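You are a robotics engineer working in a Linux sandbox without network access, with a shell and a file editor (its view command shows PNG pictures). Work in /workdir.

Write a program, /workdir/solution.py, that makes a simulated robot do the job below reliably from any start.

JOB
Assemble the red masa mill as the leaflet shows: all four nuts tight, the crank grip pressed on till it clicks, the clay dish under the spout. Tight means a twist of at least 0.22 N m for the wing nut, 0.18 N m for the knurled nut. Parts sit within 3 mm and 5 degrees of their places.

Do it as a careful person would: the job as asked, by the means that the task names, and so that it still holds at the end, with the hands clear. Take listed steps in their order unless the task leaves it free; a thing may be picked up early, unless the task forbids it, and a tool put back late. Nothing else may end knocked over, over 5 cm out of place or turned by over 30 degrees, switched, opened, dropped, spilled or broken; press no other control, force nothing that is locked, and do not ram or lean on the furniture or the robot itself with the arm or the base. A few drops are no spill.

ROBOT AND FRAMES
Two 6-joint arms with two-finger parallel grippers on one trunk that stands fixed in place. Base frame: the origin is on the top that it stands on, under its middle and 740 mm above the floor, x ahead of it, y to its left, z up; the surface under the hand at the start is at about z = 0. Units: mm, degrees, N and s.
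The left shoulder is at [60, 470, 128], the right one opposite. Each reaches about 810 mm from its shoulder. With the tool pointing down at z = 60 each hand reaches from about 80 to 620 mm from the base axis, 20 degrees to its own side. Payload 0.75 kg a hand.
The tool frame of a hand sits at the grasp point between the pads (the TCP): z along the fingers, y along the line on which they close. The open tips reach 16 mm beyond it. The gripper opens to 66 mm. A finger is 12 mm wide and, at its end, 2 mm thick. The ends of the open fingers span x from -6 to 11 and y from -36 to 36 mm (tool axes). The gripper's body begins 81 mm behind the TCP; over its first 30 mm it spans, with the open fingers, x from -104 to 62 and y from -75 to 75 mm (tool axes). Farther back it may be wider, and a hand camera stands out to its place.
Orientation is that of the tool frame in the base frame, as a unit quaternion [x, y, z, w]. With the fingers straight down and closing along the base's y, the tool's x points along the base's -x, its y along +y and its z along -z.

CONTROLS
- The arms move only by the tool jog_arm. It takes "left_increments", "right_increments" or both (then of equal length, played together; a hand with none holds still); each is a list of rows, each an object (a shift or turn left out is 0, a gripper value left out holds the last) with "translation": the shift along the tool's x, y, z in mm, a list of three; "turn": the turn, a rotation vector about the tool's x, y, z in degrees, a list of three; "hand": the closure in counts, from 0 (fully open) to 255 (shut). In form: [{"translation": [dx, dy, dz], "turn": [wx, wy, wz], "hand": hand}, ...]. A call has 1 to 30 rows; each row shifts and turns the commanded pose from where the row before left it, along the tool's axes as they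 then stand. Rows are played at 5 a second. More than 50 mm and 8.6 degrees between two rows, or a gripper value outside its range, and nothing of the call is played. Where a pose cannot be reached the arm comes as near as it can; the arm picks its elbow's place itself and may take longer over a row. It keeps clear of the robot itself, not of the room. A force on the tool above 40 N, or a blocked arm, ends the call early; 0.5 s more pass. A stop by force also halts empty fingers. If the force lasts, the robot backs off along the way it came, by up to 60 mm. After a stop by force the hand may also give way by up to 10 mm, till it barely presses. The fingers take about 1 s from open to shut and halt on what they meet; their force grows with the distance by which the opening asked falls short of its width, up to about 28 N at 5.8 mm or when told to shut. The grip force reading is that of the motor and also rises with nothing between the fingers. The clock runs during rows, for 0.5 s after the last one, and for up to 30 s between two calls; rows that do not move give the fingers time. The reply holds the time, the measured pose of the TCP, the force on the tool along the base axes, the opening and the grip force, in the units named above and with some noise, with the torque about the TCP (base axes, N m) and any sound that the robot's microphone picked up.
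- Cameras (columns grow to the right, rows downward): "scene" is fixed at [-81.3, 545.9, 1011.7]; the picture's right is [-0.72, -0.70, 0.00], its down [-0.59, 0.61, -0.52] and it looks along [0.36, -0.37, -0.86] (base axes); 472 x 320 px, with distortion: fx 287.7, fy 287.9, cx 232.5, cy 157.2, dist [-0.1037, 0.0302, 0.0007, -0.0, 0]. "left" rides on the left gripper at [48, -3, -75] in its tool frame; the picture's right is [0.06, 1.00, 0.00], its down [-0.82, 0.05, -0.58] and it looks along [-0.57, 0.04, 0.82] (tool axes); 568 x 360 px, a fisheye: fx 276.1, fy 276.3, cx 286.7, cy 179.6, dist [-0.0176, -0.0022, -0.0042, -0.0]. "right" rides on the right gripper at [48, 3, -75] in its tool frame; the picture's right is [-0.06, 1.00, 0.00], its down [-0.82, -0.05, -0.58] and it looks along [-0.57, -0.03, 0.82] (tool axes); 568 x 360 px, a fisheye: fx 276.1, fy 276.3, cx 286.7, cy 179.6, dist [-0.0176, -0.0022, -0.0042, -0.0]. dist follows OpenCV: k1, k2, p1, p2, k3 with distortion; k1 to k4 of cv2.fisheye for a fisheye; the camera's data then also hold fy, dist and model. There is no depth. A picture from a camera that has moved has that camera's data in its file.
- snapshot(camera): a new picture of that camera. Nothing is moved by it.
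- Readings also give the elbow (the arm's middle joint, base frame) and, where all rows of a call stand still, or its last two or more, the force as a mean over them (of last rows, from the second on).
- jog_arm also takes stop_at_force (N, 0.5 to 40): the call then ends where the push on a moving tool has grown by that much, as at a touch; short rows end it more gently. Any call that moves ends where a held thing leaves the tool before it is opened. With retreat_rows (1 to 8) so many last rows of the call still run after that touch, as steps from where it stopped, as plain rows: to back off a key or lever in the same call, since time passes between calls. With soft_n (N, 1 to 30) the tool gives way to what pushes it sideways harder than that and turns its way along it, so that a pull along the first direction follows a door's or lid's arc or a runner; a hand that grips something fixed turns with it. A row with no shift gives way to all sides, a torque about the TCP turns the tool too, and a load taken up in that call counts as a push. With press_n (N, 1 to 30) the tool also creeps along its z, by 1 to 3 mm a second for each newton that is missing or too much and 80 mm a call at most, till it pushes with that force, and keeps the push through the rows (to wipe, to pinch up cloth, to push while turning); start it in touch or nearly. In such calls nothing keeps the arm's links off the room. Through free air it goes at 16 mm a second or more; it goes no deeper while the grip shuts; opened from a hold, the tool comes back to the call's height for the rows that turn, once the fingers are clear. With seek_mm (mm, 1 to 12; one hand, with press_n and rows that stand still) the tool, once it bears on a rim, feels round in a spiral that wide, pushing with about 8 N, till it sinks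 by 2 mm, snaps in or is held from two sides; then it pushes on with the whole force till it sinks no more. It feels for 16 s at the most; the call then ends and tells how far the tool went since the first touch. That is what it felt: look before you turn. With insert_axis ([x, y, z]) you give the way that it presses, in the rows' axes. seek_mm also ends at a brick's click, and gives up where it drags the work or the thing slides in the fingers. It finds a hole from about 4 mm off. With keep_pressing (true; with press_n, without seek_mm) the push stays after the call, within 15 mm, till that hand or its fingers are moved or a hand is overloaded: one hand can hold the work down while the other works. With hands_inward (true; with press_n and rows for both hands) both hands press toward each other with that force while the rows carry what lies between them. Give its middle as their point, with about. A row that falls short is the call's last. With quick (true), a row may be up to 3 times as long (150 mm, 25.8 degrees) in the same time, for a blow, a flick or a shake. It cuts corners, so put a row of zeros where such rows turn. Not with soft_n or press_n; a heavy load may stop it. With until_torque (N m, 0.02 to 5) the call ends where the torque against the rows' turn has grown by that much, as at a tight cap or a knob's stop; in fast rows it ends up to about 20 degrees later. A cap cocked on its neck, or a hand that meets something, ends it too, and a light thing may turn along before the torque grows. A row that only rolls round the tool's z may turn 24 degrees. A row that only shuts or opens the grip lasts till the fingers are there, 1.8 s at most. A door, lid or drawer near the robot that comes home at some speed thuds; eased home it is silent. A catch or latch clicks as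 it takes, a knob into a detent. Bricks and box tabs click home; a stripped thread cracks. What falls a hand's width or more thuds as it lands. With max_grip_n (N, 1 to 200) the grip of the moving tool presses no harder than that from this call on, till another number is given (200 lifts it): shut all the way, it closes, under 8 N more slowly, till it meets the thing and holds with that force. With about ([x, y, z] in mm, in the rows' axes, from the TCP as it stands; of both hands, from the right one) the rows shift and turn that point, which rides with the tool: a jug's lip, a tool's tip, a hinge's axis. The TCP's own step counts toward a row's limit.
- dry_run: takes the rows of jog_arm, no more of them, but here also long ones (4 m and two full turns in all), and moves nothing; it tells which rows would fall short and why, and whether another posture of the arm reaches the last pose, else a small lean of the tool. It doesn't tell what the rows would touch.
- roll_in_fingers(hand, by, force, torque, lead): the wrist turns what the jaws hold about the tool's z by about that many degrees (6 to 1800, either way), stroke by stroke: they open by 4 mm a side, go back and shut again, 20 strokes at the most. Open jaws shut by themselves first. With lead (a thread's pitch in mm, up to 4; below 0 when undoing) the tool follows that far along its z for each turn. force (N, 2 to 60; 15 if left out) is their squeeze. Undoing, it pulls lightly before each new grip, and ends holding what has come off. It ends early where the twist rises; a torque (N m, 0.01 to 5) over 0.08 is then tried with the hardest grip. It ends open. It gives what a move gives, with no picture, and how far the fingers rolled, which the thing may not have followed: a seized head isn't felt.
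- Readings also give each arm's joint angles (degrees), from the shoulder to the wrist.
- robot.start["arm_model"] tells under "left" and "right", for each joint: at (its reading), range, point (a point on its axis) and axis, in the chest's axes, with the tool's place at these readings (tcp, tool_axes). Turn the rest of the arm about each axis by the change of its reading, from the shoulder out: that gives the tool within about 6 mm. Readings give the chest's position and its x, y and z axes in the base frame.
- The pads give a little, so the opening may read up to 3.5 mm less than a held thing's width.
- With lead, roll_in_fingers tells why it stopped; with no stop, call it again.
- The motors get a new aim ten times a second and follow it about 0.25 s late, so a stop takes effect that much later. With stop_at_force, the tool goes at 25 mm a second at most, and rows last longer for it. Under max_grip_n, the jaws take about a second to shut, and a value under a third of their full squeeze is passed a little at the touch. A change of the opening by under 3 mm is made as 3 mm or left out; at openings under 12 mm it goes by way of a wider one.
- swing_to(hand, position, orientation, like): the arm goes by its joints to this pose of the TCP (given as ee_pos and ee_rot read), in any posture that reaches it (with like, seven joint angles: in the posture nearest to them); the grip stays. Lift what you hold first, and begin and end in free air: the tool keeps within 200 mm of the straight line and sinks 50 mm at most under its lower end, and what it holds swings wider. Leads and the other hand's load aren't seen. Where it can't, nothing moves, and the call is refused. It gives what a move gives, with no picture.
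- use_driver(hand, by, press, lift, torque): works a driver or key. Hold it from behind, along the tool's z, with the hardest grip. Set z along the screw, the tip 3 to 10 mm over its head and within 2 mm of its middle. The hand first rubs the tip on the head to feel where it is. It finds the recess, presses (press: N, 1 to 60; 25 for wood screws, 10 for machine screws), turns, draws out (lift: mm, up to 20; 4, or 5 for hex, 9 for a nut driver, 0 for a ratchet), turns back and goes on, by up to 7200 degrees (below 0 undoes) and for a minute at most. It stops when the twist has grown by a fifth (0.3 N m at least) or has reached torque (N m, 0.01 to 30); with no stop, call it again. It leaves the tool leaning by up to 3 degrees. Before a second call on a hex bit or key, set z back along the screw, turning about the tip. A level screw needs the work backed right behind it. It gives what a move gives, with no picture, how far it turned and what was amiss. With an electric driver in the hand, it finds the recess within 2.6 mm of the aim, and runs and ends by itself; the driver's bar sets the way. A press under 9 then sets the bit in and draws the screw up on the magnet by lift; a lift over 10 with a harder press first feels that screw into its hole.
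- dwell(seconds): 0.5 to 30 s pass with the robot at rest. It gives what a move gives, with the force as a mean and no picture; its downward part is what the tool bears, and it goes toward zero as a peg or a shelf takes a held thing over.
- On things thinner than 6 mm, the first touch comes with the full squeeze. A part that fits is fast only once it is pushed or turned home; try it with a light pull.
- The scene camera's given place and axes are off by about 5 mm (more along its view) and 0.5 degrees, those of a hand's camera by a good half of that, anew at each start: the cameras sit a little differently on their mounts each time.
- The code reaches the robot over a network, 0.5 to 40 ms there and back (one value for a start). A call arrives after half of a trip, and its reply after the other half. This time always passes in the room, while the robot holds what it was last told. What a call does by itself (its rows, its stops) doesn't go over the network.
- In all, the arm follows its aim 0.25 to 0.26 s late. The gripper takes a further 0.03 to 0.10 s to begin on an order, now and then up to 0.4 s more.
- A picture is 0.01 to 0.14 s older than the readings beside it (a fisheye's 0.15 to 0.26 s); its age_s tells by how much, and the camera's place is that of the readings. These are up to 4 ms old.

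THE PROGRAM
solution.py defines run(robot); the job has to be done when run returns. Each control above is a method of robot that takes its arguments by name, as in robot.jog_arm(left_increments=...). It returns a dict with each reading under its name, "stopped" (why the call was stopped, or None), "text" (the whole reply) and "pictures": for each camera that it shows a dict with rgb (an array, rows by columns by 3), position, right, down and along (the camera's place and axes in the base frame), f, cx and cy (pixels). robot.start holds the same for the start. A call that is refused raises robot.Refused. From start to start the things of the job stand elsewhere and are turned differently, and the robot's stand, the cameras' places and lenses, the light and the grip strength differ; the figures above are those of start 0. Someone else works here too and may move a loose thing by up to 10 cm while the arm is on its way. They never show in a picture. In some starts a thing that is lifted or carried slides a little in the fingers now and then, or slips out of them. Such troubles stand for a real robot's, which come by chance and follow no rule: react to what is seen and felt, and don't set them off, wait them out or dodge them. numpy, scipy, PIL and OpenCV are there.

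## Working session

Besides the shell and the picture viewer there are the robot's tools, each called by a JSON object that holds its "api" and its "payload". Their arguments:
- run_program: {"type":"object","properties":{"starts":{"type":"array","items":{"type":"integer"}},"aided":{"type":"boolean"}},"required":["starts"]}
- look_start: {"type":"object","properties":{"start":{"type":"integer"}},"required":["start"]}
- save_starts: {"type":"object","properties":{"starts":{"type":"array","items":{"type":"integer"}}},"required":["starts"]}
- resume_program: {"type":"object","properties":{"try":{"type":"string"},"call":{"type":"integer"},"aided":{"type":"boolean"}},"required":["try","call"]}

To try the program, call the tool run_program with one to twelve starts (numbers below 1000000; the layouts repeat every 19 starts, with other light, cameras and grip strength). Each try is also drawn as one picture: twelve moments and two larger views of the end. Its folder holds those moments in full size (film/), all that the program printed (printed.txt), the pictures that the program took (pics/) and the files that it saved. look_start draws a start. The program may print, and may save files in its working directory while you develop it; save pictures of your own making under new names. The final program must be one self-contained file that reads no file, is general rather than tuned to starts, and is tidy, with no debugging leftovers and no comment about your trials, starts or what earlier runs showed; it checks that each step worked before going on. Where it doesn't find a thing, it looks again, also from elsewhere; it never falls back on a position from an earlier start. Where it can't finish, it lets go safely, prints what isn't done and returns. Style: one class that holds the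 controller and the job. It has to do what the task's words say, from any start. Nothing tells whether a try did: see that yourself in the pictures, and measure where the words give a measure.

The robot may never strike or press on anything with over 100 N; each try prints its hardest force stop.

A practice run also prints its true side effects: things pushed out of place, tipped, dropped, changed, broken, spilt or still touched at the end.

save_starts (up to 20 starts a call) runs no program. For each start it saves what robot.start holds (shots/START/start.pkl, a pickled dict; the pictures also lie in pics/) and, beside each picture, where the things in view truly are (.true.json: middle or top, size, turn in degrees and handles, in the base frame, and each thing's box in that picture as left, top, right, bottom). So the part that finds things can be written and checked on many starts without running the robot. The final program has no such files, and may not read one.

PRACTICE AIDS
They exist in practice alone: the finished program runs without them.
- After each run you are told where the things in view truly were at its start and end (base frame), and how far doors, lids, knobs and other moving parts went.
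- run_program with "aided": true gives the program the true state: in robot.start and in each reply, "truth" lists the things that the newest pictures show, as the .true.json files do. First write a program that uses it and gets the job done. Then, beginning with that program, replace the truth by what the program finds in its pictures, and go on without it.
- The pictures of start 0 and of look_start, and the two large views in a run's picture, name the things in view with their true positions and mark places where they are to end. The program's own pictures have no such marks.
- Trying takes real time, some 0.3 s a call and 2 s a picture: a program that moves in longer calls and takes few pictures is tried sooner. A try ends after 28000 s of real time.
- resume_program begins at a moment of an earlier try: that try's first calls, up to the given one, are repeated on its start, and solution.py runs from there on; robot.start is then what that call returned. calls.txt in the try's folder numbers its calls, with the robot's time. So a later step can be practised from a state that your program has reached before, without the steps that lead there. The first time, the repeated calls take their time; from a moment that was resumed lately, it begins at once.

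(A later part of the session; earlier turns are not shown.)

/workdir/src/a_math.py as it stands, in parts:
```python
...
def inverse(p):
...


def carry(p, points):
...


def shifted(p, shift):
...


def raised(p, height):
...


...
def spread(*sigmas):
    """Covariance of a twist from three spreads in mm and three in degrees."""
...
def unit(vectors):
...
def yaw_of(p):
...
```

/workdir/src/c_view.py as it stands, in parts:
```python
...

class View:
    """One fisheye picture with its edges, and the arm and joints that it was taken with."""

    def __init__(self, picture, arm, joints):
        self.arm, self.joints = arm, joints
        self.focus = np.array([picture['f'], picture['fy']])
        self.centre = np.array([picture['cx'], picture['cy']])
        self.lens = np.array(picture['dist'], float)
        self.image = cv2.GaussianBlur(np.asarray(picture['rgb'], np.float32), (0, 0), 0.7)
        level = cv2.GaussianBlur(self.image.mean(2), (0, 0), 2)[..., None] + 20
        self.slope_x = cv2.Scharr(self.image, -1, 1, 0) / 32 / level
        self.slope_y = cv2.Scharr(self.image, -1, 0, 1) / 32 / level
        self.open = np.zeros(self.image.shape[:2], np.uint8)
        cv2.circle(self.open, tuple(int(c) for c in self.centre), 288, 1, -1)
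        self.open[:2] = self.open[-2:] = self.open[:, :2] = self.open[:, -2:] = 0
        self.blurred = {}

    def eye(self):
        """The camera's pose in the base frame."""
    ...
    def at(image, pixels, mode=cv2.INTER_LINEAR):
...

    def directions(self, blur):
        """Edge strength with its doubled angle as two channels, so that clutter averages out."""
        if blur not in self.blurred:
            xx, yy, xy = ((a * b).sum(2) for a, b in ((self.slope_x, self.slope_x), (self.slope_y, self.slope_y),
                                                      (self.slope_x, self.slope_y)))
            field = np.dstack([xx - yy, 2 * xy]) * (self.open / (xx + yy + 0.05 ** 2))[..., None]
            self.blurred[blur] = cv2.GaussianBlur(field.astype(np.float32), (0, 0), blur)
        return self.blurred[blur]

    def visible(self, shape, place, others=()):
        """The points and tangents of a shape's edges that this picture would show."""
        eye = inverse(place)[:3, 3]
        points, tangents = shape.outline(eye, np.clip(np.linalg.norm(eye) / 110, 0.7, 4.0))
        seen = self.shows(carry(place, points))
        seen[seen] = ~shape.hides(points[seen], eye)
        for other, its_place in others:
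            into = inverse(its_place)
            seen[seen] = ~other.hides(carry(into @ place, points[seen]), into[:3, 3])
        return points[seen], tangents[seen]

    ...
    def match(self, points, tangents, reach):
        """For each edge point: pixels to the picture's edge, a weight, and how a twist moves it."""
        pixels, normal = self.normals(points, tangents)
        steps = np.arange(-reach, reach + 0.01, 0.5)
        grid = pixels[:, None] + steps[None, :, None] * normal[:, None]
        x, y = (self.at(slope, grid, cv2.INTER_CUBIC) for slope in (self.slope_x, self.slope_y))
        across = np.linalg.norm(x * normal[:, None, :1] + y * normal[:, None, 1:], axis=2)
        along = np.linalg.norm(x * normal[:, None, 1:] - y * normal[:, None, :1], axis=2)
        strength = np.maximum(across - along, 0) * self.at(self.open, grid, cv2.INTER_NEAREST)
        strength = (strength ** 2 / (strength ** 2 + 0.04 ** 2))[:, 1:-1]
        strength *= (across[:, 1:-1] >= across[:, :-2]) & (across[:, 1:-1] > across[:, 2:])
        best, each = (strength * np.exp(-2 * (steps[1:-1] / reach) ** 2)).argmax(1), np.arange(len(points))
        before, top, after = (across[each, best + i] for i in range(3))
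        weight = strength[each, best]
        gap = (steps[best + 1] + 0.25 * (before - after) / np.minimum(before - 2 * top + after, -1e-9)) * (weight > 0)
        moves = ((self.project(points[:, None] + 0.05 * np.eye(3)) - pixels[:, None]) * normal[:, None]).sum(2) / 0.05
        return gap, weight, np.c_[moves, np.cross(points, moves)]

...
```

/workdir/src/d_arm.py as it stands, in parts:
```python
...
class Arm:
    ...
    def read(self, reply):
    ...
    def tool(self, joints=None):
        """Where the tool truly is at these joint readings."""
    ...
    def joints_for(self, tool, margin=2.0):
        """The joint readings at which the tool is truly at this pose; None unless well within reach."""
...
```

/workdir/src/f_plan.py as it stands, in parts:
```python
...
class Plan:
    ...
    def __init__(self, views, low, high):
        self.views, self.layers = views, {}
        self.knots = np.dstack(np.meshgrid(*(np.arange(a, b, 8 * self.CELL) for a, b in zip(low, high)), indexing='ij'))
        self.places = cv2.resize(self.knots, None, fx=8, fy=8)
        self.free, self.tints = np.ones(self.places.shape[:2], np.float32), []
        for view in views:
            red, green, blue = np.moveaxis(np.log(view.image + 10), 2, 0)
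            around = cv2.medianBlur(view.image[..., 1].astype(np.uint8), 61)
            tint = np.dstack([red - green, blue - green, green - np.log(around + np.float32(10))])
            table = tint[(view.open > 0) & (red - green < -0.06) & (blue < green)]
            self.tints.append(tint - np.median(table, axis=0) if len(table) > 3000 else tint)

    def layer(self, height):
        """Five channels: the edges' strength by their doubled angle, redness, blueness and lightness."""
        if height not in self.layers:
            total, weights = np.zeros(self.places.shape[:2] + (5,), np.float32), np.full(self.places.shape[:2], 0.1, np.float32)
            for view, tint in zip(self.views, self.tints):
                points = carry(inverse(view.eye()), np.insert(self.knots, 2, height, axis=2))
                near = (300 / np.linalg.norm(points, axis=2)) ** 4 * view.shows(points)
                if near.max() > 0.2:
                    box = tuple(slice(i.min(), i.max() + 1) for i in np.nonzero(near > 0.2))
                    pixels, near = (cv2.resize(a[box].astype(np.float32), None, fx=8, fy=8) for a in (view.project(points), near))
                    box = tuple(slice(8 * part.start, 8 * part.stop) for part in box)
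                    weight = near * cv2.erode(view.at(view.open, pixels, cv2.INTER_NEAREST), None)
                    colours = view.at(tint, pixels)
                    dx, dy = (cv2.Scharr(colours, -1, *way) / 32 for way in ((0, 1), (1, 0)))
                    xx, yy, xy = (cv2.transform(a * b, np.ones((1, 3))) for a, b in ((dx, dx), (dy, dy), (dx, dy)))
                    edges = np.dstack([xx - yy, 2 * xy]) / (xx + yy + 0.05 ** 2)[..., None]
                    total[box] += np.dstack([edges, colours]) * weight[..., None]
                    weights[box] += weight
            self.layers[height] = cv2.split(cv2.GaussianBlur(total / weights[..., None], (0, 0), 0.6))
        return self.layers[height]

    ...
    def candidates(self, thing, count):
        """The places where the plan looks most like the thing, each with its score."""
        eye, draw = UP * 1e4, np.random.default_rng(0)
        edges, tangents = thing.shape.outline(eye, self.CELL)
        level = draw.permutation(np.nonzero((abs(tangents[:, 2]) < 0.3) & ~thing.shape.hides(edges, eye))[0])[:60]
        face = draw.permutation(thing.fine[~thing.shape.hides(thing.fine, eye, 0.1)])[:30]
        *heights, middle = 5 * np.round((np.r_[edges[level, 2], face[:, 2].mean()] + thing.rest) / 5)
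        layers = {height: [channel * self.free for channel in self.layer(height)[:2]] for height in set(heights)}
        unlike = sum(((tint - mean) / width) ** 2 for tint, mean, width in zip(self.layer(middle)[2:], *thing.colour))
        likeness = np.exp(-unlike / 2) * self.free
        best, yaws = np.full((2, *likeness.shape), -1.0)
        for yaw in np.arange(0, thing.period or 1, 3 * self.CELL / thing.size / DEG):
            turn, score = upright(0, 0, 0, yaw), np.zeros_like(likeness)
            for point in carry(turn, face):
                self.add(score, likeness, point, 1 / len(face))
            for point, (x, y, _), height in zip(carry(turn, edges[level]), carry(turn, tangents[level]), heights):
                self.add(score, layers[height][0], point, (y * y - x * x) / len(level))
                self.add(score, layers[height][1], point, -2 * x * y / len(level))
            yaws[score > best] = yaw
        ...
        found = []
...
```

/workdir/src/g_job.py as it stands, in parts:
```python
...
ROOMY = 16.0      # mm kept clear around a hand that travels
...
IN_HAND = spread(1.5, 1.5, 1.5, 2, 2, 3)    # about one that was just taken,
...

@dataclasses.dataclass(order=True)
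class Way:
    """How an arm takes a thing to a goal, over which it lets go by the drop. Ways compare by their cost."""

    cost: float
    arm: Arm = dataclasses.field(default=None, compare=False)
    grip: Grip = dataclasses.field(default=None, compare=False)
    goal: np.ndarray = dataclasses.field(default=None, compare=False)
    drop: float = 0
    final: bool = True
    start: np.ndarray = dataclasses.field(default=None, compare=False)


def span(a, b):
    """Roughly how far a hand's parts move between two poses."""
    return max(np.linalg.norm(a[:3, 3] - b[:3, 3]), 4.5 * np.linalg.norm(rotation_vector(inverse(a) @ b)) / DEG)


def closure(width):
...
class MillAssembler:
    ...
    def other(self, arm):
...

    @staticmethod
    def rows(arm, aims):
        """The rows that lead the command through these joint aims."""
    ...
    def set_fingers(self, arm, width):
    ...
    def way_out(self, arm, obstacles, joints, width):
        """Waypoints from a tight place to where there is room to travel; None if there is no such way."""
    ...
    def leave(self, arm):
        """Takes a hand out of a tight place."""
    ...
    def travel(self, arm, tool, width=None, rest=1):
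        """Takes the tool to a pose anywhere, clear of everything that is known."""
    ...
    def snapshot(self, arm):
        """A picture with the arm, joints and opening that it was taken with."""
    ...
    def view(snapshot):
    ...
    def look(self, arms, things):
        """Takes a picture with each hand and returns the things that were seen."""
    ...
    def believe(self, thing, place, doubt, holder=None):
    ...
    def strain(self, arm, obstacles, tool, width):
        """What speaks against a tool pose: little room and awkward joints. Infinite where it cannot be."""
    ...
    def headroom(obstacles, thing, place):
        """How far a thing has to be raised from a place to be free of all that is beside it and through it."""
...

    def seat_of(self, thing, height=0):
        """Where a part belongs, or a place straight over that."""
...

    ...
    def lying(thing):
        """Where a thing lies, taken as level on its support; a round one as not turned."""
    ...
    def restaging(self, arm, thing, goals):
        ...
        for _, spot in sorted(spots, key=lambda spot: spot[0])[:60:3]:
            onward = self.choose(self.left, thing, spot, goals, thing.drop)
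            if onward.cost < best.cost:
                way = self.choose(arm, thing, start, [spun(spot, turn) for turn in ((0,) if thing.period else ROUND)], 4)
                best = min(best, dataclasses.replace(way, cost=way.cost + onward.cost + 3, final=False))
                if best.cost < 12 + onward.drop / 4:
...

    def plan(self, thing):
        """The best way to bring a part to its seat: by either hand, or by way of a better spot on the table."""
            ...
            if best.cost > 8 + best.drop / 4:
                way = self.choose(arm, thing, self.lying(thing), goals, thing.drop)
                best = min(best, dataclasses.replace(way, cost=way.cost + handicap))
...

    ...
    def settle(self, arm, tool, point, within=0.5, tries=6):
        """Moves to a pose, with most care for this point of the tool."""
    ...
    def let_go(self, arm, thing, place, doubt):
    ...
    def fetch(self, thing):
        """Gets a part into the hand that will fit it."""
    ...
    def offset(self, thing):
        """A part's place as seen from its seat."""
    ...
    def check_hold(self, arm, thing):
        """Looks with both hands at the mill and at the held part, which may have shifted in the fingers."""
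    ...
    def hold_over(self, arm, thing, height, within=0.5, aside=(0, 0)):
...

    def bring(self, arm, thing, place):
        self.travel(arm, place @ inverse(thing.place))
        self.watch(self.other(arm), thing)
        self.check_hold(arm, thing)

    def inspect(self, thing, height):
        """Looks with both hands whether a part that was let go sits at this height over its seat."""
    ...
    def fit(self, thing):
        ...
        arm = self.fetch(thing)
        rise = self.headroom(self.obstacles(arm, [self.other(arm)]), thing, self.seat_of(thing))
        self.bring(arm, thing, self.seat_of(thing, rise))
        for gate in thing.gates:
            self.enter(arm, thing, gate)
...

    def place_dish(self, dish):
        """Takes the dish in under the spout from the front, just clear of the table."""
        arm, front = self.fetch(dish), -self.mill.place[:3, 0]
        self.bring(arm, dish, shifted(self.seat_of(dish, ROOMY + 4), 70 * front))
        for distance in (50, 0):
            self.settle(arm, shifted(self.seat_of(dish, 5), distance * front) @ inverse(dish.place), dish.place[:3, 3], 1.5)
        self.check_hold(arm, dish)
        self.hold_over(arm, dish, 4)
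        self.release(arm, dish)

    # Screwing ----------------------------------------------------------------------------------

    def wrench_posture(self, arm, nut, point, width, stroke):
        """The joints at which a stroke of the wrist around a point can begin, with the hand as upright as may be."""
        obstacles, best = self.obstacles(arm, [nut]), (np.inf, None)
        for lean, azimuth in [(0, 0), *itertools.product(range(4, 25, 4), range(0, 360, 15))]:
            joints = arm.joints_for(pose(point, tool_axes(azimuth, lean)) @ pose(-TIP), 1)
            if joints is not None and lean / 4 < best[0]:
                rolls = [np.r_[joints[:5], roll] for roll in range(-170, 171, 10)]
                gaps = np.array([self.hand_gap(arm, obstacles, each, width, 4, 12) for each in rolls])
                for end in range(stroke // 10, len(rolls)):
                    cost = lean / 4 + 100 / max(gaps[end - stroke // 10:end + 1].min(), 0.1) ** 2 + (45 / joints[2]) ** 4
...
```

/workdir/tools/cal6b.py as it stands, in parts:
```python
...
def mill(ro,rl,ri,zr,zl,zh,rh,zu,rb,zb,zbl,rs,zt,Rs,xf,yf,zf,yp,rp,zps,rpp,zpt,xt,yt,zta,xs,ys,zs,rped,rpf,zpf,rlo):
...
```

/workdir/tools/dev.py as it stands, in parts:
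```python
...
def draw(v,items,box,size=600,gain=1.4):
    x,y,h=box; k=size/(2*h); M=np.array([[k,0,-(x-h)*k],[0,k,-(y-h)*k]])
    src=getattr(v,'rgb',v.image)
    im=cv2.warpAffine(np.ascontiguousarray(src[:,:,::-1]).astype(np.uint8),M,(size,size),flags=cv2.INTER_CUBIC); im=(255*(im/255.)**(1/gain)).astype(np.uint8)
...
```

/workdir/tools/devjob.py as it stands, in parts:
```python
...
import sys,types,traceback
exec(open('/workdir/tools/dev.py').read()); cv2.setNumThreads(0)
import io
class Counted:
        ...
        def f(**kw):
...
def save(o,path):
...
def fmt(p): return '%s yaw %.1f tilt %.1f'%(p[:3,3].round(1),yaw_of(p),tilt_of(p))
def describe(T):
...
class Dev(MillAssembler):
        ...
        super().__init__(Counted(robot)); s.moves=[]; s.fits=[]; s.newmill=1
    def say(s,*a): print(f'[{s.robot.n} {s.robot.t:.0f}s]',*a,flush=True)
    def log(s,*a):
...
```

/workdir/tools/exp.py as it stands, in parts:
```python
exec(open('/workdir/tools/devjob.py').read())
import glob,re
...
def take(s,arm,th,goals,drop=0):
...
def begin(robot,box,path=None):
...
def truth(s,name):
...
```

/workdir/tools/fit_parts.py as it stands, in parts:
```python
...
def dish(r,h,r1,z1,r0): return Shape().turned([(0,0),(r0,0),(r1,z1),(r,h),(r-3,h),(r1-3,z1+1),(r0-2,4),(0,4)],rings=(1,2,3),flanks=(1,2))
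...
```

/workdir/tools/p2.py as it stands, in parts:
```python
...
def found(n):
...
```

```bash
cd /workdir; python3 - <<'E'
p='src/g_job.py'; s=open(p).read()
a=s.index("    @staticmethod\n    def headroom"); b=s.index("    def seat_of(self")
s=s[:a]+'''    def approach(self, obstacles, thing, place, final):
        """The shift that frees a thing from a place: up, over all that is beside it and through it, or out from under the spout."""
        if final and thing.name == 'dish':
            return self.mill.place[:3, :3] @ (-62, 0, ROOMY + 3)
        points = np.vstack([carry(place, thing.fine), place[:3, 3]])
        beside = cKDTree(points[:, :2]).query(obstacles.data[:, :2], distance_upper_bound=12)[0] < 12
        return UP * (max(obstacles.data[beside & (obstacles.data[:, 2] < 260), 2].max(initial=0) - place[2, 3], 0) + ROOMY)

    def landing(self, arm, obstacles, tool, width, approach, drop):
        """The strain of setting a thing down, and how far above its goal it has to be let go."""
        if arm.joints_for(shifted(tool, approach), 1) is None:
            return np.inf, 0
        worst, best = 0, (np.inf, 0)
        for distance in np.r_[np.arange(0, drop + 1, 4), np.arange(drop + 6, np.linalg.norm(approach), 8)][::-1]:
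            worst = max(worst, self.strain(arm, obstacles, shifted(tool, distance * unit(approach)), width + 7))
            if worst == np.inf:
                break
            best = min(best, (worst + distance / 4, distance)) if distance <= drop else best
        return best

    def choose(self, arm, thing, start, goals, final=True):
        """The best way for an arm to take a thing from its start to one of the goals."""
        obstacles, best, landings = self.obstacles(arm, [thing, self.other(arm)]), Way(np.inf), {}
        approach = self.approach(obstacles, thing, goals[0], final)
        takes = [(grip.cost + self.strain(arm, obstacles, start @ grip.tool, grip.width + 12), grip) for grip in thing.grips]
        for cost, grip in sorted(takes, key=lambda take: take[0]):
            if cost >= best.cost:
                break
            if self.way_out(arm, obstacles, arm.joints_for(start @ grip.tool), grip.width + 12) is None:
                continue
            for goal in goals:
                key = np.round(goal @ grip.tool + 1e-4, 2).tobytes()
                if key not in landings:
                    landings[key] = self.landing(arm, obstacles, goal @ grip.tool, grip.width, approach, thing.drop * final)
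                if cost + landings[key][0] < best.cost:
                    best = Way(cost + landings[key][0], arm, grip, start, goal, approach, landings[key][1], final)
        return best

'''+s[b:]
a=s.index("@dataclasses.dataclass(order=True)"); b=s.index("def span(")
s=s[:a]+'''@dataclasses.dataclass
class Way:
    """How an arm takes a thing from its start to its seat or, if not final, to a better spot on the table."""

    cost: float
    arm: Arm = None
    grip: Grip = None
    start: np.ndarray = None
    goal: np.ndarray = None
    approach: np.ndarray = None     # where it comes from, as a shift from the goal
    drop: float = 0                 # how far over the goal it is let go
    final: bool = True

    def __lt__(self, other):
        return self.cost < other.cost


'''+s[b:]
s=s.replace("self.choose(self.left, thing, spot, goals, thing.drop)","self.choose(self.left, thing, spot, goals)")
s=s.replace("for turn in ((0,) if thing.period else ROUND)], 4)","for turn in ((0,) if thing.period else ROUND)], False)")
s=s.replace("cost=way.cost + onward.cost + 3, final=False))","cost=way.cost + onward.cost + 3))")
s=s.replace("self.choose(arm, thing, self.lying(thing), goals, thing.drop)","self.choose(arm, thing, self.lying(thing), goals)")
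s=s.replace('''    def bring(self, arm, thing, place):
        self.travel(arm, place @ inverse(thing.place))
''','''    def bring(self, arm, thing):
        self.travel(arm, shifted(self.seat_of(thing), thing.way.approach) @ inverse(thing.place))
''')
s=s.replace('''        rise = self.headroom(self.obstacles(arm, [self.other(arm)]), thing, self.seat_of(thing))
        self.bring(arm, thing, self.seat_of(thing, rise))
''','''        self.bring(arm, thing)
''')
s=s.replace('''        arm, front = self.fetch(dish), -self.mill.place[:3, 0]
        self.bring(arm, dish, shifted(self.seat_of(dish, ROOMY + 4), 70 * front))
        for distance in (50, 0):
            self.settle(arm, shifted(self.seat_of(dish, 5), distance * front) @ inverse(dish.place), dish.place[:3, 3], 1.5)
''','''        arm = self.fetch(dish)
        self.bring(arm, dish)
        for shift in (dish.way.approach * (0.8, 0.8, 0), 0):
            self.settle(arm, shifted(self.seat_of(dish, 5), shift) @ inverse(dish.place), dish.place[:3, 3], 1.5)
''')
open(p,'w').write(s)
E
cat tools/p2.py; cat > tools/p1.py <<'E'
exec(open('/workdir/tools/p2.py').read())
only=os.environ.get('ONLY')
for n in map(int,sys.argv[1:]):
    s=found(n); s.mill.place=raised(s.mill.place,0); print('start',n)
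    for th in s.things[2:]:
        out=[]; t=time.time(); p0=th.place[:2,3].round()
        for k in range(3):
            if only and th.name not in only.split(','):
                if th.name=='crank': th.turn=-90-yaw_of(s.named['spindle'].place)
                break
            try: w=s.plan(th)
            except Trouble as e: out.append('NONE'); break
            out.append('%s %.1f [%s -> %s] drop %d'%(w.arm.side[0],w.cost,describe(s.lying(th)@w.grip.tool),describe(w.goal@w.grip.tool),w.drop)+('' if w.final else ' stage %s'%w.goal[:2,3]))
            th.stand=None; th.rest=0; th.place=w.goal
            if w.final: break
        if out: print('  %-14s'%th.name,p0,' | '.join(out),'%.0fs'%(time.time()-t),flush=True)
        th.place=s.seat_of(th); th.seated=True
E
ONLY=dish python3 tools/p1.py $(seq 0 18) | paste - -
```

```text
exec(open('/workdir/tools/exp.py').read())
os.chdir('/workdir/v')
def found(n):
    s=load(f'/workdir/v/found{n}.pkl',Counted(type('R',(),dict(start={},Refused=None))))
    for a,b in zip(s.things,make_things()):
        for k,v in vars(b).items():
            if k!="place": setattr(a,k,v)
    s.fixtures=Shape().turned([(45, 0), (45, 700)], (-10, 0)).solid(LEAFLET).cloud(12)
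    if not getattr(s,'newmill',0): s.mill.place=raised(s.mill.place,-2); s.newmill=1
    for a in s.arms: a.joints=a.joints_for(pose(a.shoulder*(1,1,0)+260*direction(15*np.sign(a.shoulder[1]))+UP*290,tool_axes(15*np.sign(a.shoulder[1]),20)))
    s.floor=0; return s
if __name__=='__main__' and len(sys.argv)>1 and 'p2' in sys.argv[0]:
  for n in map(int,sys.argv[1:]):
    s=found(n); L,R=s.arms; N=s.named; b=N['bronze bush']; b.place=s.seat_of(b); sp=N['spindle']; p0=sp.place; print(n,fmt(p0),fmt(N['wiper'].place))
    for yaw in range(0,90,10):
        sp.place=p0; sp.seat=upright(0,0,49,yaw); out=[]
        for th,a in ((sp,R),(N['wiper'],L)):
            goals=[spun(s.seat_of(th),t) for t in SQUARE]
            c,g,goal,d=s.choose(a,th,s.lying(th),goals,th.drop)
            out.append('%5.1f [%s -> %s] %d'%(c,describe(s.lying(th)@g),describe(goal@g),d) if g is not None else 'none')
            sp.place=s.seat_of(sp)
        print('  ',yaw,' | '.join(out))
start 0	[0 0s] dish [ 342. -325.] r 5.1 26@-54 -> 26@112 drop 0.0 
  dish           [ 342. -325.] r 5.1 [26@-54 -> 26@112] drop 0 1s	start 1
[0 0s] dish [ 368. -312.] r 5.0 26@-54 -> 26@111 drop 0.0 	  dish           [ 368. -312.] r 5.0 [26@-54 -> 26@111] drop 0 1s
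start 2	[0 0s] dish [ 365. -293.] r 5.0 26@-54 -> 26@112 drop 0.0 
  dish           [ 365. -293.] r 5.0 [26@-54 -> 26@112] drop 0 1s	start 3
[0 0s] dish [ 386. -306.] r 5.0 26@-54 -> 26@112 drop 0.0 	  dish           [ 386. -306.] r 5.0 [26@-54 -> 26@112] drop 0 1s
start 4	[0 0s] dish [ 340. -285.] r 5.0 26@-39 -> 26@112 drop 0.0 
  dish           [ 340. -285.] r 5.0 [26@-39 -> 26@112] drop 0 1s	start 5
[0 0s] dish [ 393. -308.] r 5.0 26@-54 -> 26@111 drop 0.0 	  dish           [ 393. -308.] r 5.0 [26@-54 -> 26@111] drop 0 1s
start 6	[0 0s] dish [ 388. -345.] r 5.0 26@-54 -> 26@111 drop 0.0 
  dish           [ 388. -345.] r 5.0 [26@-54 -> 26@111] drop 0 1s	start 7
[0 0s] dish [ 357. -335.] r 5.0 26@-54 -> 26@111 drop 0.0 	  dish           [ 357. -335.] r 5.0 [26@-54 -> 26@111] drop 0 1s
start 8	[0 0s] dish [ 352. -298.] r 5.0 26@-54 -> 26@111 drop 0.0 
  dish           [ 352. -298.] r 5.0 [26@-54 -> 26@111] drop 0 1s	start 9
[0 0s] dish [ 288. -311.] r 5.0 26@-39 -> 26@111 drop 0.0 	  dish           [ 288. -311.] r 5.0 [26@-39 -> 26@111] drop 0 1s
start 10	[0 0s] dish [ 380. -308.] r 3.5 17@150 -> 17@75 drop 0.0 
  dish           [ 380. -308.] r 3.5 [17@150 -> 17@75] drop 0 0s	start 11
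[0 0s] dish [ 316. -327.] r 5.0 26@-54 -> 26@111 drop 0.0 	  dish           [ 316. -327.] r 5.0 [26@-54 -> 26@111] drop 0 1s
start 12	[0 0s] dish [ 276. -311.] r 5.1 26@-39 -> 26@111 drop 0.0 
  dish           [ 276. -311.] r 5.1 [26@-39 -> 26@111] drop 0 1s	start 13
[0 0s] dish [ 402. -336.] r 5.0 26@-54 -> 26@112 drop 0.0 	  dish           [ 402. -336.] r 5.0 [26@-54 -> 26@112] drop 0 1s
start 14	[0 0s] dish [ 304. -332.] r 5.0 26@-39 -> 26@111 drop 0.0 
  dish           [ 304. -332.] r 5.0 [26@-39 -> 26@111] drop 0 1s	start 15
[0 0s] dish [ 393. -331.] r 5.0 26@-54 -> 26@111 drop 0.0 	  dish           [ 393. -331.] r 5.0 [26@-54 -> 26@111] drop 0 1s
start 16	[0 0s] dish [ 326. -332.] r 5.0 26@-39 -> 26@112 drop 0.0 
  dish           [ 326. -332.] r 5.0 [26@-39 -> 26@112] drop 0 1s	start 17
[0 0s] dish [ 359. -339.] r 5.0 26@-54 -> 26@111 drop 0.0 	  dish           [ 359. -339.] r 5.0 [26@-54 -> 26@111] drop 0 1s
start 18	[0 0s] dish [ 327. -332.] r 5.0 26@-54 -> 26@111 drop 0.0 
  dish           [ 327. -332.] r 5.0 [26@-54 -> 26@111] drop 0 1s	
```

```bash
cd /workdir; sed -i 's/if arm.joints_for(shifted(tool, approach), 1) is None:/if arm.joints_for(shifted(tool, approach)) is None:/' src/g_job.py
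cat > solution.py <<'E'
exec(open('/workdir/tools/exp.py').read(),globals())
@guard
def run(robot,box):
    s=begin(robot,box,'/workdir/runs/047_start4/ck_29.pkl')
    s.run()
    for t in s.robot.snapshot(camera='scene')['truth']:
        if 'dish' in t['name']: print(t['name'],t['centre'],t['yaw'],t['tilt'],t['foot_top_z'],fmt(s.mill.place))
E
```

```text
(no output)
```

{"api": "resume_program", "payload": {"try": "047_start4", "call": 1237, "aided": true}}

```text
start 4: the program ran to its end; ended at 1855 s after 35 calls; force stops 0; side effects: none; picture: runs/048_start4/film.png
truly, at the start (base frame, mm): bronze bush middle [342.0, -54.0, 11.0], turned -79.0 degrees; mill spindle middle [166.0, -300.0, 98.0], turned -64.0 degrees; masa wiper middle [247.0, 170.0, 9.0], turned -13.0 degrees; grinding plate middle [284.0, 328.0, 12.0], turned -93.0 degrees; corn hopper middle [456.0, 579.0, 35.0], turned -81.0 degrees; feed worm middle [304.0, -121.0, 17.0], turned -96.0 degrees; ring gasket middle [243.0, 505.0, 16.0], turned -89.0 degrees; upper plate middle [452.0, 352.0, 15.0], turned -90.0 degrees; bearing bridge middle [616.0, -201.0, 7.0], turned -98.0 degrees; nylon bush middle [363.0, -104.0, 12.0], turned -92.0 degrees; mill crank middle [490.0, -90.0, 15.0], turned -96.0 degrees; crank washer middle [144.0, -256.0, 39.0], turned -64.0 degrees; clay dish middle [340.0, -288.0, 19.0], turned -94.0 degrees; wing nut middle [187.0, -24.0, 10.0], turned -51.0 degrees; wing nut middle [130.0, -29.0, 10.0], turned -34.0 degrees; wing nut middle [226.0, -111.0, 10.0], turned -18.0 degrees
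truly, at the end (base frame, mm): mill spindle middle [395.0, 90.0, 140.0], turned 83.0 degrees; corn hopper middle [394.0, 90.0, 139.0], turned 161.0 degrees; feed worm middle [395.0, 90.0, 122.0], turned -97.0 degrees; upper plate middle [389.0, 79.0, 109.0], turned 149.0 degrees; bearing bridge middle [396.0, 90.0, 187.0], turned -90.0 degrees; nylon bush middle [396.0, 89.0, 192.0], turned -125.0 degrees; mill crank middle [394.0, 34.0, 218.0], turned -91.0 degrees; crank washer middle [395.0, 88.0, 220.0], turned 89.0 degrees; clay dish middle [278.0, 94.0, 19.0], turned 68.0 degrees; wing nut middle [351.0, 165.0, 113.0], turned -164.0 degrees; wing nut middle [351.0, 15.0, 113.0], turned 95.0 degrees; wing nut middle [482.0, 90.0, 113.0], turned -161.0 degrees; knurled nut middle [396.0, 88.0, 230.0], turned -121.0 degrees; crank grip middle [393.0, -22.0, 231.0], turned -143.0 degrees; gasket rest middle [243.0, 505.0, 7.0], turned -90.0 degrees; spindle block middle [156.0, -279.0, 19.0], turned -64.0 degrees
[0 1803s] ck 29 call 1237 cpu 1 real 0
[0 1803s] dish [ 340. -285.] r 4.4 20@-59 -> 20@106 drop 0.0 
[28 1843s]  down -2 [-1.3 -1.8 -0.6 -0.5  0.1 -0. ] [-0.4, 1.7, 0.8]
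[32 1846s]  inspect True [-2.4 -3.7 -0.7  0.6 -0.7  1. ] [([278.0, 94.0], [0.0, 39.0], 68.0, 0)]
[32 1846s] ck 30 call 1269 cpu 4 real 83
The mill is assembled.
clay dish [278.0, 94.0, 19.0] 68.0 0 [0.0, 39.0] [394.1  93.7  -2. ] yaw 0.3 tilt 0.0
```

```bash
cd /workdir; python3 - <<'E'
p='src/g_job.py'; s=open(p).read()
a=s.index("    def place_dish(self"); b=s.index("    # Screwing ---")
s=s[:a]+'''    def place_dish(self, dish):
        """Takes the dish in under the spout from the front, just clear of the table, and shifts it till it stands right."""
        arm = self.fetch(dish)
        self.bring(arm, dish)
        for shift in (dish.way.approach * (0.8, 0.8, 0), 0):
            self.settle(arm, shifted(self.seat_of(dish, 5), shift) @ inverse(dish.place), dish.place[:3, 3], 1.5)
        for attempt in range(5):
            if attempt:
                self.set_fingers(arm, 0)
                self.believe(dish, inverse(arm.tool()) @ dish.place, IN_HAND, arm)
            self.check_hold(arm, dish)
            self.hold_over(arm, dish, 1)
            self.let_go(arm, dish, self.seat_of(dish), spread(3, 3, 1, 0.5, 0.5, 0))
            if dish in self.look(self.arms, [self.mill, dish]) and np.linalg.norm(self.offset(dish)[:2, 3]) < 1.5:
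                break
        self.set_fingers(arm, 18)
        self.leave(arm)
        self.inspect(dish, 0)
        dish.seated = True

'''+s[b:]
open(p,'w').write(s)
E
```

```text
(no output)
```

{"api": "resume_program", "payload": {"try": "047_start4", "call": 1237, "aided": true}}

```text
start 4: the program ran to its end; ended at 1870 s after 58 calls; force stops 0; side effects: none; picture: runs/049_start4/film.png
truly, at the start (base frame, mm): bronze bush middle [342.0, -54.0, 11.0], turned -79.0 degrees; mill spindle middle [166.0, -300.0, 98.0], turned -64.0 degrees; masa wiper middle [247.0, 170.0, 9.0], turned -13.0 degrees; grinding plate middle [284.0, 328.0, 12.0], turned -93.0 degrees; corn hopper middle [456.0, 579.0, 35.0], turned -81.0 degrees; feed worm middle [304.0, -121.0, 17.0], turned -96.0 degrees; ring gasket middle [243.0, 505.0, 16.0], turned -89.0 degrees; upper plate middle [452.0, 352.0, 15.0], turned -90.0 degrees; bearing bridge middle [616.0, -201.0, 7.0], turned -98.0 degrees; nylon bush middle [363.0, -104.0, 12.0], turned -92.0 degrees; mill crank middle [490.0, -90.0, 15.0], turned -96.0 degrees; crank washer middle [144.0, -256.0, 39.0], turned -64.0 degrees; clay dish middle [340.0, -288.0, 19.0], turned -94.0 degrees; wing nut middle [187.0, -24.0, 10.0], turned -51.0 degrees; wing nut middle [130.0, -29.0, 10.0], turned -34.0 degrees; wing nut middle [226.0, -111.0, 10.0], turned -18.0 degrees
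truly, at the end (base frame, mm): mill spindle middle [395.0, 90.0, 140.0], turned 83.0 degrees; corn hopper middle [394.0, 90.0, 139.0], turned 161.0 degrees; feed worm middle [395.0, 90.0, 122.0], turned -97.0 degrees; upper plate middle [389.0, 79.0, 109.0], turned 149.0 degrees; bearing bridge middle [396.0, 90.0, 187.0], turned -90.0 degrees; nylon bush middle [396.0, 89.0, 192.0], turned -125.0 degrees; mill crank middle [394.0, 34.0, 218.0], turned -91.0 degrees; crank washer middle [395.0, 88.0, 220.0], turned 89.0 degrees; clay dish middle [275.0, 92.0, 19.0], turned 66.0 degrees; wing nut middle [351.0, 165.0, 113.0], turned -164.0 degrees; wing nut middle [351.0, 15.0, 113.0], turned 95.0 degrees; wing nut middle [482.0, 90.0, 113.0], turned -161.0 degrees; knurled nut middle [396.0, 88.0, 230.0], turned -121.0 degrees; crank grip middle [393.0, -22.0, 231.0], turned -143.0 degrees; gasket rest middle [243.0, 505.0, 7.0], turned -90.0 degrees; spindle block middle [156.0, -279.0, 19.0], turned -64.0 degrees
[0 1803s] ck 29 call 1237 cpu 1 real 0
[0 1803s] dish [ 340. -285.] r 4.4 20@-59 -> 20@106 drop 0.0 
[55 1861s]  inspect True [ 0.4 -2.3 -0.4  0.  -0.3  1. ] [([275.0, 92.0], [0.0, 39.0], 66.0, 0)]
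[55 1861s] ck 30 call 1292 cpu 7 real 104
The mill is assembled.
clay dish [275.0, 92.0, 19.0] 66.0 0 [0.0, 39.0] [394.1  93.7  -2. ] yaw 0.3 tilt 0.0
```

```bash
cd /workdir; cut -c1-150 runs/049_start4/log.txt | tail -42
```

```text
[3 1810s] fit 3 r dish OK sup 0.57 n 362 sur 1.7 d [ 0.1 -1.3 -2.7  0.  -0.7 -0.1] dist 184
[10 1818s] fit 10 r dish OK sup 0.52 n 409 sur 2.4 d [-1.7 -1.5  1.3 -3.5  0.   0.7] dist 140
[10 1818s] held 4.5 [-1.8 -1.7  1.  -3.6  0.1  0.4]
[15 1831s] fit 14 r mill hidden
[15 1831s] fit 15 l mill OK sup 0.58 n 454 sur 2.5 d [ 0.1 -1.9  1.3 -0.1  0.  -0.1] dist 310
[15 1831s] fit 14 r dish OK sup 0.51 n 410 sur 0.6 d [-0.3  0.1 -0.   0.1  0.4  0.1] dist 140
[15 1831s] fit 15 l dish OK sup 0.44 n 189 sur 1.1 d [-0.8  1.1  0.3  0.3 -0.   0.1] dist 236
[19 1836s] fit 18 r mill hidden
[19 1836s] fit 19 l mill OK sup 0.60 n 453 sur 1.5 d [-0.2  0.4  0.1 -0.1  0.2  0. ] dist 309
[19 1836s] fit 18 r dish OK sup 0.45 n 236 sur 0.6 d [ 0.2 -0.5 -0.6 -0.4  0.3 -0. ] dist 140
[19 1836s] fit 19 l dish OK sup 0.41 n 139 sur 1.0 d [-0.1 -0.5 -0.3  0.   0.1  0. ] dist 255
[29 1844s] fit 28 l mill OK sup 0.61 n 463 sur 0.7 d [-0.2  0.3  0.  -0.   0.1 -0. ] dist 309
[29 1844s] fit 29 r mill hidden
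[29 1844s] fit 28 l dish OK sup 0.44 n 130 sur 1.1 d [-2.4 -2.3 -0.2 -0.   0.1 -0. ] dist 258
[29 1844s] fit 29 r dish OK sup 0.50 n 256 sur 0.4 d [ 0.1  0.3 -0.2  0.2  0.   0. ] dist 141
[32 1845s] fit 31 r mill hidden
[32 1845s] fit 32 l mill OK sup 0.62 n 455 sur 0.5 d [-0.2  0.2 -0.  -0.   0.1  0. ] dist 309
[32 1845s] fit 31 r dish OK sup 0.50 n 202 sur 2.0 d [-1.5  2.6  0.8 -0.2  2.3 -0.1] dist 138
[32 1845s] fit 32 l dish OK sup 0.40 n 132 sur 1.1 d [ 1.  -0.1 -0.4  0.4 -0.7  0. ] dist 259
[38 1849s] fit 37 l mill OK sup 0.61 n 463 sur 0.5 d [-0.1  0.2 -0.1 -0.   0.1 -0. ] dist 309
[38 1849s] fit 38 r mill hidden
[38 1849s] fit 37 l dish OK sup 0.45 n 134 sur 0.8 d [-0.3 -2.3 -0.4 -0.1 -0.1 -0. ] dist 258
[38 1849s] fit 38 r dish OK sup 0.51 n 267 sur 1.1 d [ 0.7 -0.2 -0.2  0.2  0.3  0. ] dist 142
[41 1850s] fit 40 r mill hidden
[41 1850s] fit 41 l mill OK sup 0.61 n 457 sur 0.4 d [-0.1  0.1  0.  -0.   0.1 -0. ] dist 309
[41 1850s] fit 40 r dish OK sup 0.43 n 202 sur 0.6 d [-0.5  0.8  0.3 -0.3 -0.8 -0. ] dist 142
[41 1850s] fit 41 l dish OK sup 0.43 n 138 sur 0.8 d [-0.5 -0.2  0.3 -0.   0.1 -0. ] dist 256
[51 1859s] fit 50 l mill OK sup 0.62 n 461 sur 0.2 d [-0.2 -0.1 -0.   0.   0.1  0. ] dist 309
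[51 1859s] fit 51 r mill hidden
[51 1859s] fit 50 l dish OK sup 0.42 n 141 sur 0.7 d [ 1.1 -0.2  0.4 -0.4 -0.   0. ] dist 257
[51 1859s] fit 51 r dish OK sup 0.39 n 247 sur 0.5 d [ 0.1 -0.3 -0.  -0.3  0.   0. ] dist 143
[55 1861s] fit 54 l dish OK sup 0.49 n 151 sur 0.9 d [-0.6 -0.3 -2.3  0.7  0.6  0.2] dist 259
[55 1861s] fit 55 r dish OK sup 0.48 n 247 sur 2.7 d [ 0.6 -2.2  2.1 -0.8 -0.9  1.3] dist 161
```

```bash
cd /workdir; python3 - <<'E'
p='tools/devjob.py'; s=open(p).read()
s=s.replace("    def say(s,*a): print(f'[{s.robot.n} {s.robot.t:.0f}s]',*a,flush=True)","    def say(s,*a): print(f'[{s.robot.n} {s.robot.t:.0f}s]',*a,flush=True); s.log('#',*a)")
open(p,'w').write(s)
p='tools/exp.py'; s=open(p).read()
s+='''
WANT={'bronze bush':49,'mill spindle':49,'masa wiper':63,'grinding plate':81,'feed worm':105,'ring gasket':90,'upper plate':94,'corn hopper':104,'bearing bridge':180,'nylon bush':180,'mill crank':203.5,'crank washer':218,'knurled nut':221,'crank grip':211.5,'clay dish':0,'wing nut':104}
def verdict(s):
    for cam in ('left','right','scene'): s.robot.snapshot(camera=cam)
    bad=[]
    for n,t in s.robot.truth.items():
        k=n.rstrip('012')
        if k not in WANT: continue
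        c=np.array(t['centre'][:2])-(395,90); r=np.hypot(*c)
        off={'upper plate':abs(r-12.5),'mill crank':abs(r-54.5),'crank grip':abs(r-111),'wing nut':abs(r-86.5),'clay dish':np.hypot(*(c+(120,0)))}.get(k,r)
        if off>3 or abs(t['foot_top_z'][0]-WANT[k])>2.5 or t['tilt']>3 or (k=='mill crank' and abs(t['yaw']+90)>5): bad.append((n,t['centre'],t['foot_top_z'][0],t['tilt'],t['yaw']))
    return bad
def quiet(f):
    def run(robot):
        import contextlib
        box={}
        with open('out.txt','w',buffering=1) as o, contextlib.redirect_stdout(o):
            try:
                f(robot,box)
                if 'truth' in robot.start: print('VERDICT',verdict(box['s']))
            except Exception:
                traceback.print_exc(file=sys.stdout,limit=-4)
                if 's' in box: save(box['s'],'fail.pkl')
        L=open('out.txt').read().split('\\n'); print(sum('Trouble' in l for l in L),'troubles;',' / '.join(l[:110] for l in L[-3:]))
    return run
'''
open(p,'w').write(s)
E
cat > solution.py <<'E'
exec(open('/workdir/tools/exp.py').read(),globals())
@quiet
def run(robot,box):
    s=box['s']=Dev(robot); s.run()
E
df -h /workdir | tail -1; du -sh runs
```

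```text
/dev/vda        252G  2.9G   79G   4% /
1.3G	runs
```

{"api": "run_program", "payload": {"starts": [0,1,2,3,5,6,7,8,9,10,11,12], "aided": true}}

```text
start 0: the simulator could not run this start; take another

start 1: the simulator could not run this start; take another

start 2: the simulator could not run this start; take another

start 3: the simulator could not run this start; take another

start 5: the simulator could not run this start; take another

start 6: the simulator could not run this start; take another

start 7: the simulator could not run this start; take another

start 8: the simulator could not run this start; take another

start 9: the simulator could not run this start; take another

start 10: the simulator could not run this start; take another

start 11: the simulator could not run this start; take another

start 12: the simulator could not run this start; take another
```

```bash
cd /workdir; ls runs | tail -14; for d in runs/05*; do echo $d; ls $d | head -20 | tr '\n' ' '; tail -3 $d/out.txt 2>/dev/null | cut -c1-200; done; free -m; nproc
```

```text
048_start4
049_start4
050_start0
050_start1
050_start10
050_start11
050_start12
050_start2
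050_start3
050_start5
050_start6
050_start7
050_start8
050_start9
runs/050_start0
fits log.txt out.txt pics printed.txt solution.py runs/050_start1
ck_01.pkl fits log.txt moves.pkl out.txt pics printed.txt solution.py [43 79s] ck 01 call 43 cpu 34 real 114
[43 79s] bronze bush [341. -56.] l 5.0 -20@-0 -> -20@-165 drop 0.0 
runs/050_start10
fits log.txt out.txt pics printed.txt solution.py runs/050_start11
fits log.txt out.txt pics printed.txt solution.py runs/050_start12
fits log.txt out.txt pics printed.txt solution.py runs/050_start2
fits log.txt out.txt pics printed.txt solution.py runs/050_start3
ck_01.pkl fits log.txt moves.pkl out.txt pics printed.txt solution.py [44 81s] ck 01 call 44 cpu 36 real 115
runs/050_start5
ck_01.pkl fits log.txt moves.pkl out.txt pics printed.txt solution.py [45 86s] ck 01 call 45 cpu 114 real 121
runs/050_start6
fits log.txt out.txt pics printed.txt solution.py runs/050_start7
fits log.txt out.txt pics printed.txt solution.py runs/050_start8
fits log.txt out.txt pics printed.txt solution.py runs/050_start9
fits log.txt out.txt pics printed.txt solution.py                total        used        free      shared  buff/cache   available
Mem:            3984         303        3741          13         126        3680
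Swap:              0           0           0
2
```

```bash
cd /workdir; dmesg 2>/dev/null | tail -5 | cut -c1-220; tail -2 runs/050_start0/log.txt | cut -c1-150; ls -la --time-style=full-iso runs/050_start{0,1,5}/{log.txt,out.txt,printed.txt} | cut -c30-; cat runs/050_start0/printed.txt | tail -3; cat tools/f5.py; /usr/bin/time -v python3 -c "exec(open('/workdir/tools/exp.py').read())" 2>&1 | grep -i "maximum res"
```

```text
[43 82s] fit 24 l washer hidden
[43 82s] fit 34 l washer hidden
 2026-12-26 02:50:49.109805903 +0000 runs/050_start0/log.txt
 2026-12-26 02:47:35.633814592 +0000 runs/050_start0/out.txt
 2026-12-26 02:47:35.145814614 +0000 runs/050_start0/printed.txt
 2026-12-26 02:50:36.077806489 +0000 runs/050_start1/log.txt
 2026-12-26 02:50:36.077806489 +0000 runs/050_start1/out.txt
 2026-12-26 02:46:55.949816374 +0000 runs/050_start1/printed.txt
 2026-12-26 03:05:45.457765649 +0000 runs/050_start5/log.txt
 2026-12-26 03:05:45.457765649 +0000 runs/050_start5/out.txt
 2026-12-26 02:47:00.669135098 +0000 runs/050_start5/printed.txt
exec(open('/workdir/tools/f3.py').read().split("if __name__")[0])
ORDER=['dish','gasket','bridge','bronze bush','nylon bush','block','upper plate','hopper','wiper','grinding plate','crank','crank grip','knurled nut','worm','wing nut']
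import glob
os.chdir('/workdir/v')
for n in map(int,sys.argv[1:]):
    s,shots,truth=load(sorted(glob.glob(f'/workdir/runs/*_start{n}/survey.pkl'))[-1],Counted(type('R',(),dict(start={},Refused=None))))
    for a,b in zip(s.things,make_things()):
        for k,v in vars(b).items():
            if k!='place': setattr(a,k,v)
    T={}
    for tr in truth:
        name,pl=true_pose(tr)
        if name=='upper plate': pl=upright(pl[0,3]-12.5,pl[1,3],0,0)
        if name=='crank': pl=pl@upright(-54.5,0)
        T.setdefault(name,[]).append(pl)
    def searched(th):
        out=[]
        for r,pl in sorted(s.rated,key=lambda e:-e[0]):
            near=[(k,q) for k,v in T.items() for q in v if np.linalg.norm((q-pl)[:2,3])<14]
            if near and near[0][0]==th.name:
                if not out and th.place is not None: pl=th.place
                out.append('%.2f ok(%s,%.0f)'%(r,(pl-near[0][1])[:3,3].round(),wrap(yaw_of(pl)-yaw_of(near[0][1]),th.period)))
            else: out.append('%.2f %s'%(r,near[0][0] if near else pl[:2,3].round()))
        print('  %-14s'%th.name,' | '.join(out[:2]))
    s.searched=searched; t=time.time(); print('start',n,fmt(s.mill.place))
    s.search(shots,[t for k in ORDER for t in s.things if t.name==k],(40,-420),(700,660)); print(time.time()-t); del s.searched; save(s,f'/workdir/v/found{n}.pkl')
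```

```bash
cd /workdir; python3 - <<'E'
p='src/c_view.py'; s=open(p).read()
s=s.replace('''        self.image = cv2.GaussianBlur(np.asarray(picture['rgb'], np.float32), (0, 0), 0.7)
        level = cv2.GaussianBlur(self.image.mean(2), (0, 0), 2)[..., None] + 20
        self.slope_x = cv2.Scharr(self.image, -1, 1, 0) / 32 / level
        self.slope_y = cv2.Scharr(self.image, -1, 0, 1) / 32 / level
        self.open = np.zeros(self.image.shape[:2], np.uint8)
''','''        self.rgb = np.asarray(picture['rgb'])
        self.open = np.zeros(self.rgb.shape[:2], np.uint8)
''')
s=s.replace('''        self.blurred = {}

''','''
    def image(self):
        return cv2.GaussianBlur(self.rgb.astype(np.float32), (0, 0), 0.7)

    @functools.lru_cache(maxsize=4)
    def slopes(self):
        """The change of each colour along rows and columns, as a share of the brightness there."""
        image = self.image()
        level = cv2.GaussianBlur(image.mean(2), (0, 0), 2)[..., None] + 20
        return [cv2.Scharr(image, -1, *way) / 32 / level for way in ((1, 0), (0, 1))]

''')
a=s.index("    def directions(self"); b=s.index("    def visible(self")
s=s[:a]+'''    @functools.lru_cache(maxsize=4)
    def directions(self, blur):
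        """Edge strength with its doubled angle as two channels, so that clutter averages out."""
        return cv2.GaussianBlur(doubled_edges(*self.slopes()) * self.open[..., None], (0, 0), blur)

'''+s[b:]
s=s.replace("for slope in (self.slope_x, self.slope_y))","for slope in self.slopes())")
s=s.replace('''class View:
''','''def doubled_edges(dx, dy):
    """From the slopes of three colours: how clear the edge is at each pixel, as a vector at twice its angle."""
    xx, yy, xy = (cv2.transform(a * b, np.ones((1, 3))) for a, b in ((dx, dx), (dy, dy), (dx, dy)))
    return np.dstack([xx - yy, 2 * xy]) / (xx + yy + 0.05 ** 2)[..., None]


class View:
''')
open(p,'w').write(s)
p='src/f_plan.py'; s=open(p).read()
s=s.replace("np.log(view.image + 10)","np.log(view.image() + 10)").replace("view.image[..., 1].astype(np.uint8), 61","view.rgb[..., 1].astype(np.uint8), 61")
s=s.replace("self.tints.append(tint - np.median(table, axis=0) if len(table) > 3000 else tint)","self.tints.append(np.float16(tint - np.median(table, axis=0) if len(table) > 3000 else tint))")
s=s.replace("colours = view.at(tint, pixels)","colours = view.at(np.float32(tint), pixels)")
s=s.replace('''                    dx, dy = (cv2.Scharr(colours, -1, *way) / 32 for way in ((0, 1), (1, 0)))
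                    xx, yy, xy = (cv2.transform(a * b, np.ones((1, 3))) for a, b in ((dx, dx), (dy, dy), (dx, dy)))
                    edges = np.dstack([xx - yy, 2 * xy]) / (xx + yy + 0.05 ** 2)[..., None]
''','''                    edges = doubled_edges(*(cv2.Scharr(colours, -1, *way) / 32 for way in ((0, 1), (1, 0))))
''')
s=s.replace('''            self.layers[height] = cv2.split(cv2.GaussianBlur(total / weights[..., None], (0, 0), 0.6))
''','''            self.layers[height] = np.float16(cv2.split(cv2.GaussianBlur(total / weights[..., None], (0, 0), 0.6)))
''')
s=s.replace("zip(self.layer(middle)[2:], *thing.colour)","zip(np.float32(self.layer(middle)[2:]), *thing.colour)")
open(p,'w').write(s)
p='tools/dev.py'; s=open(p).read(); s=s.replace("src=getattr(v,'rgb',v.image)","src=v.rgb"); open(p,'w').write(s)
E
python3 tools/m1.py 4
```

```text
import (85, 85)
load (106, 111) 19
[]
search (221, 244) 21.046316385269165
block [ 166.5 -296.5    0.8] -63; bronze bush [342.2 -50.6  -1.3] 0; spindle [ 166.6 -298.5    7. ] -64; wiper [245.2 172.8  -1.1] 77; grinding plate [281.3 331.9   0. ] 72; worm [ 303.8 -118.7   -0.7] 84; gasket [239.5 508.3  14.9] 0; upper plate [437.5 356.1  -2. ] 0; wing nut [ 226.5 -109.    -1. ] 160; wing nut [185.  -23.8   0. ] 130; wing nut [128.7 -29.7   0.1] 145; hopper [453.5 583.7  -2.4] 0; bridge [ 616.6 -197.4   -0.6] 82; nylon bush [ 363.4 -101.7   -0.8] 0; crank [494.7 -32.5  -1. ] -96; washer [ 145.6 -254.4   37.3] -64; knurled nut [224.5  75.3  -1.6] 0; crank grip [301.4   3.9  -0.9] 0; dish [ 339.9 -284.8    0.8] 0; 
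```

```bash
cd /workdir; ps aux --sort=-rss | head -4 | cut -c1-150
```

```text
USER       PID %CPU %MEM    VSZ   RSS TTY      STAT START   TIME COMMAND
root         1  0.3  0.3  66448 14048 ?        S<Ll Dec25   1:34 /process_api --firecracker-init --addr 0.0.0.0:2024 --max-ws-buffer-size 32768 --bloc
agent    10818  0.0  0.1   7112  4240 ?        R    03:07   0:00 ps aux --sort=-rss
```

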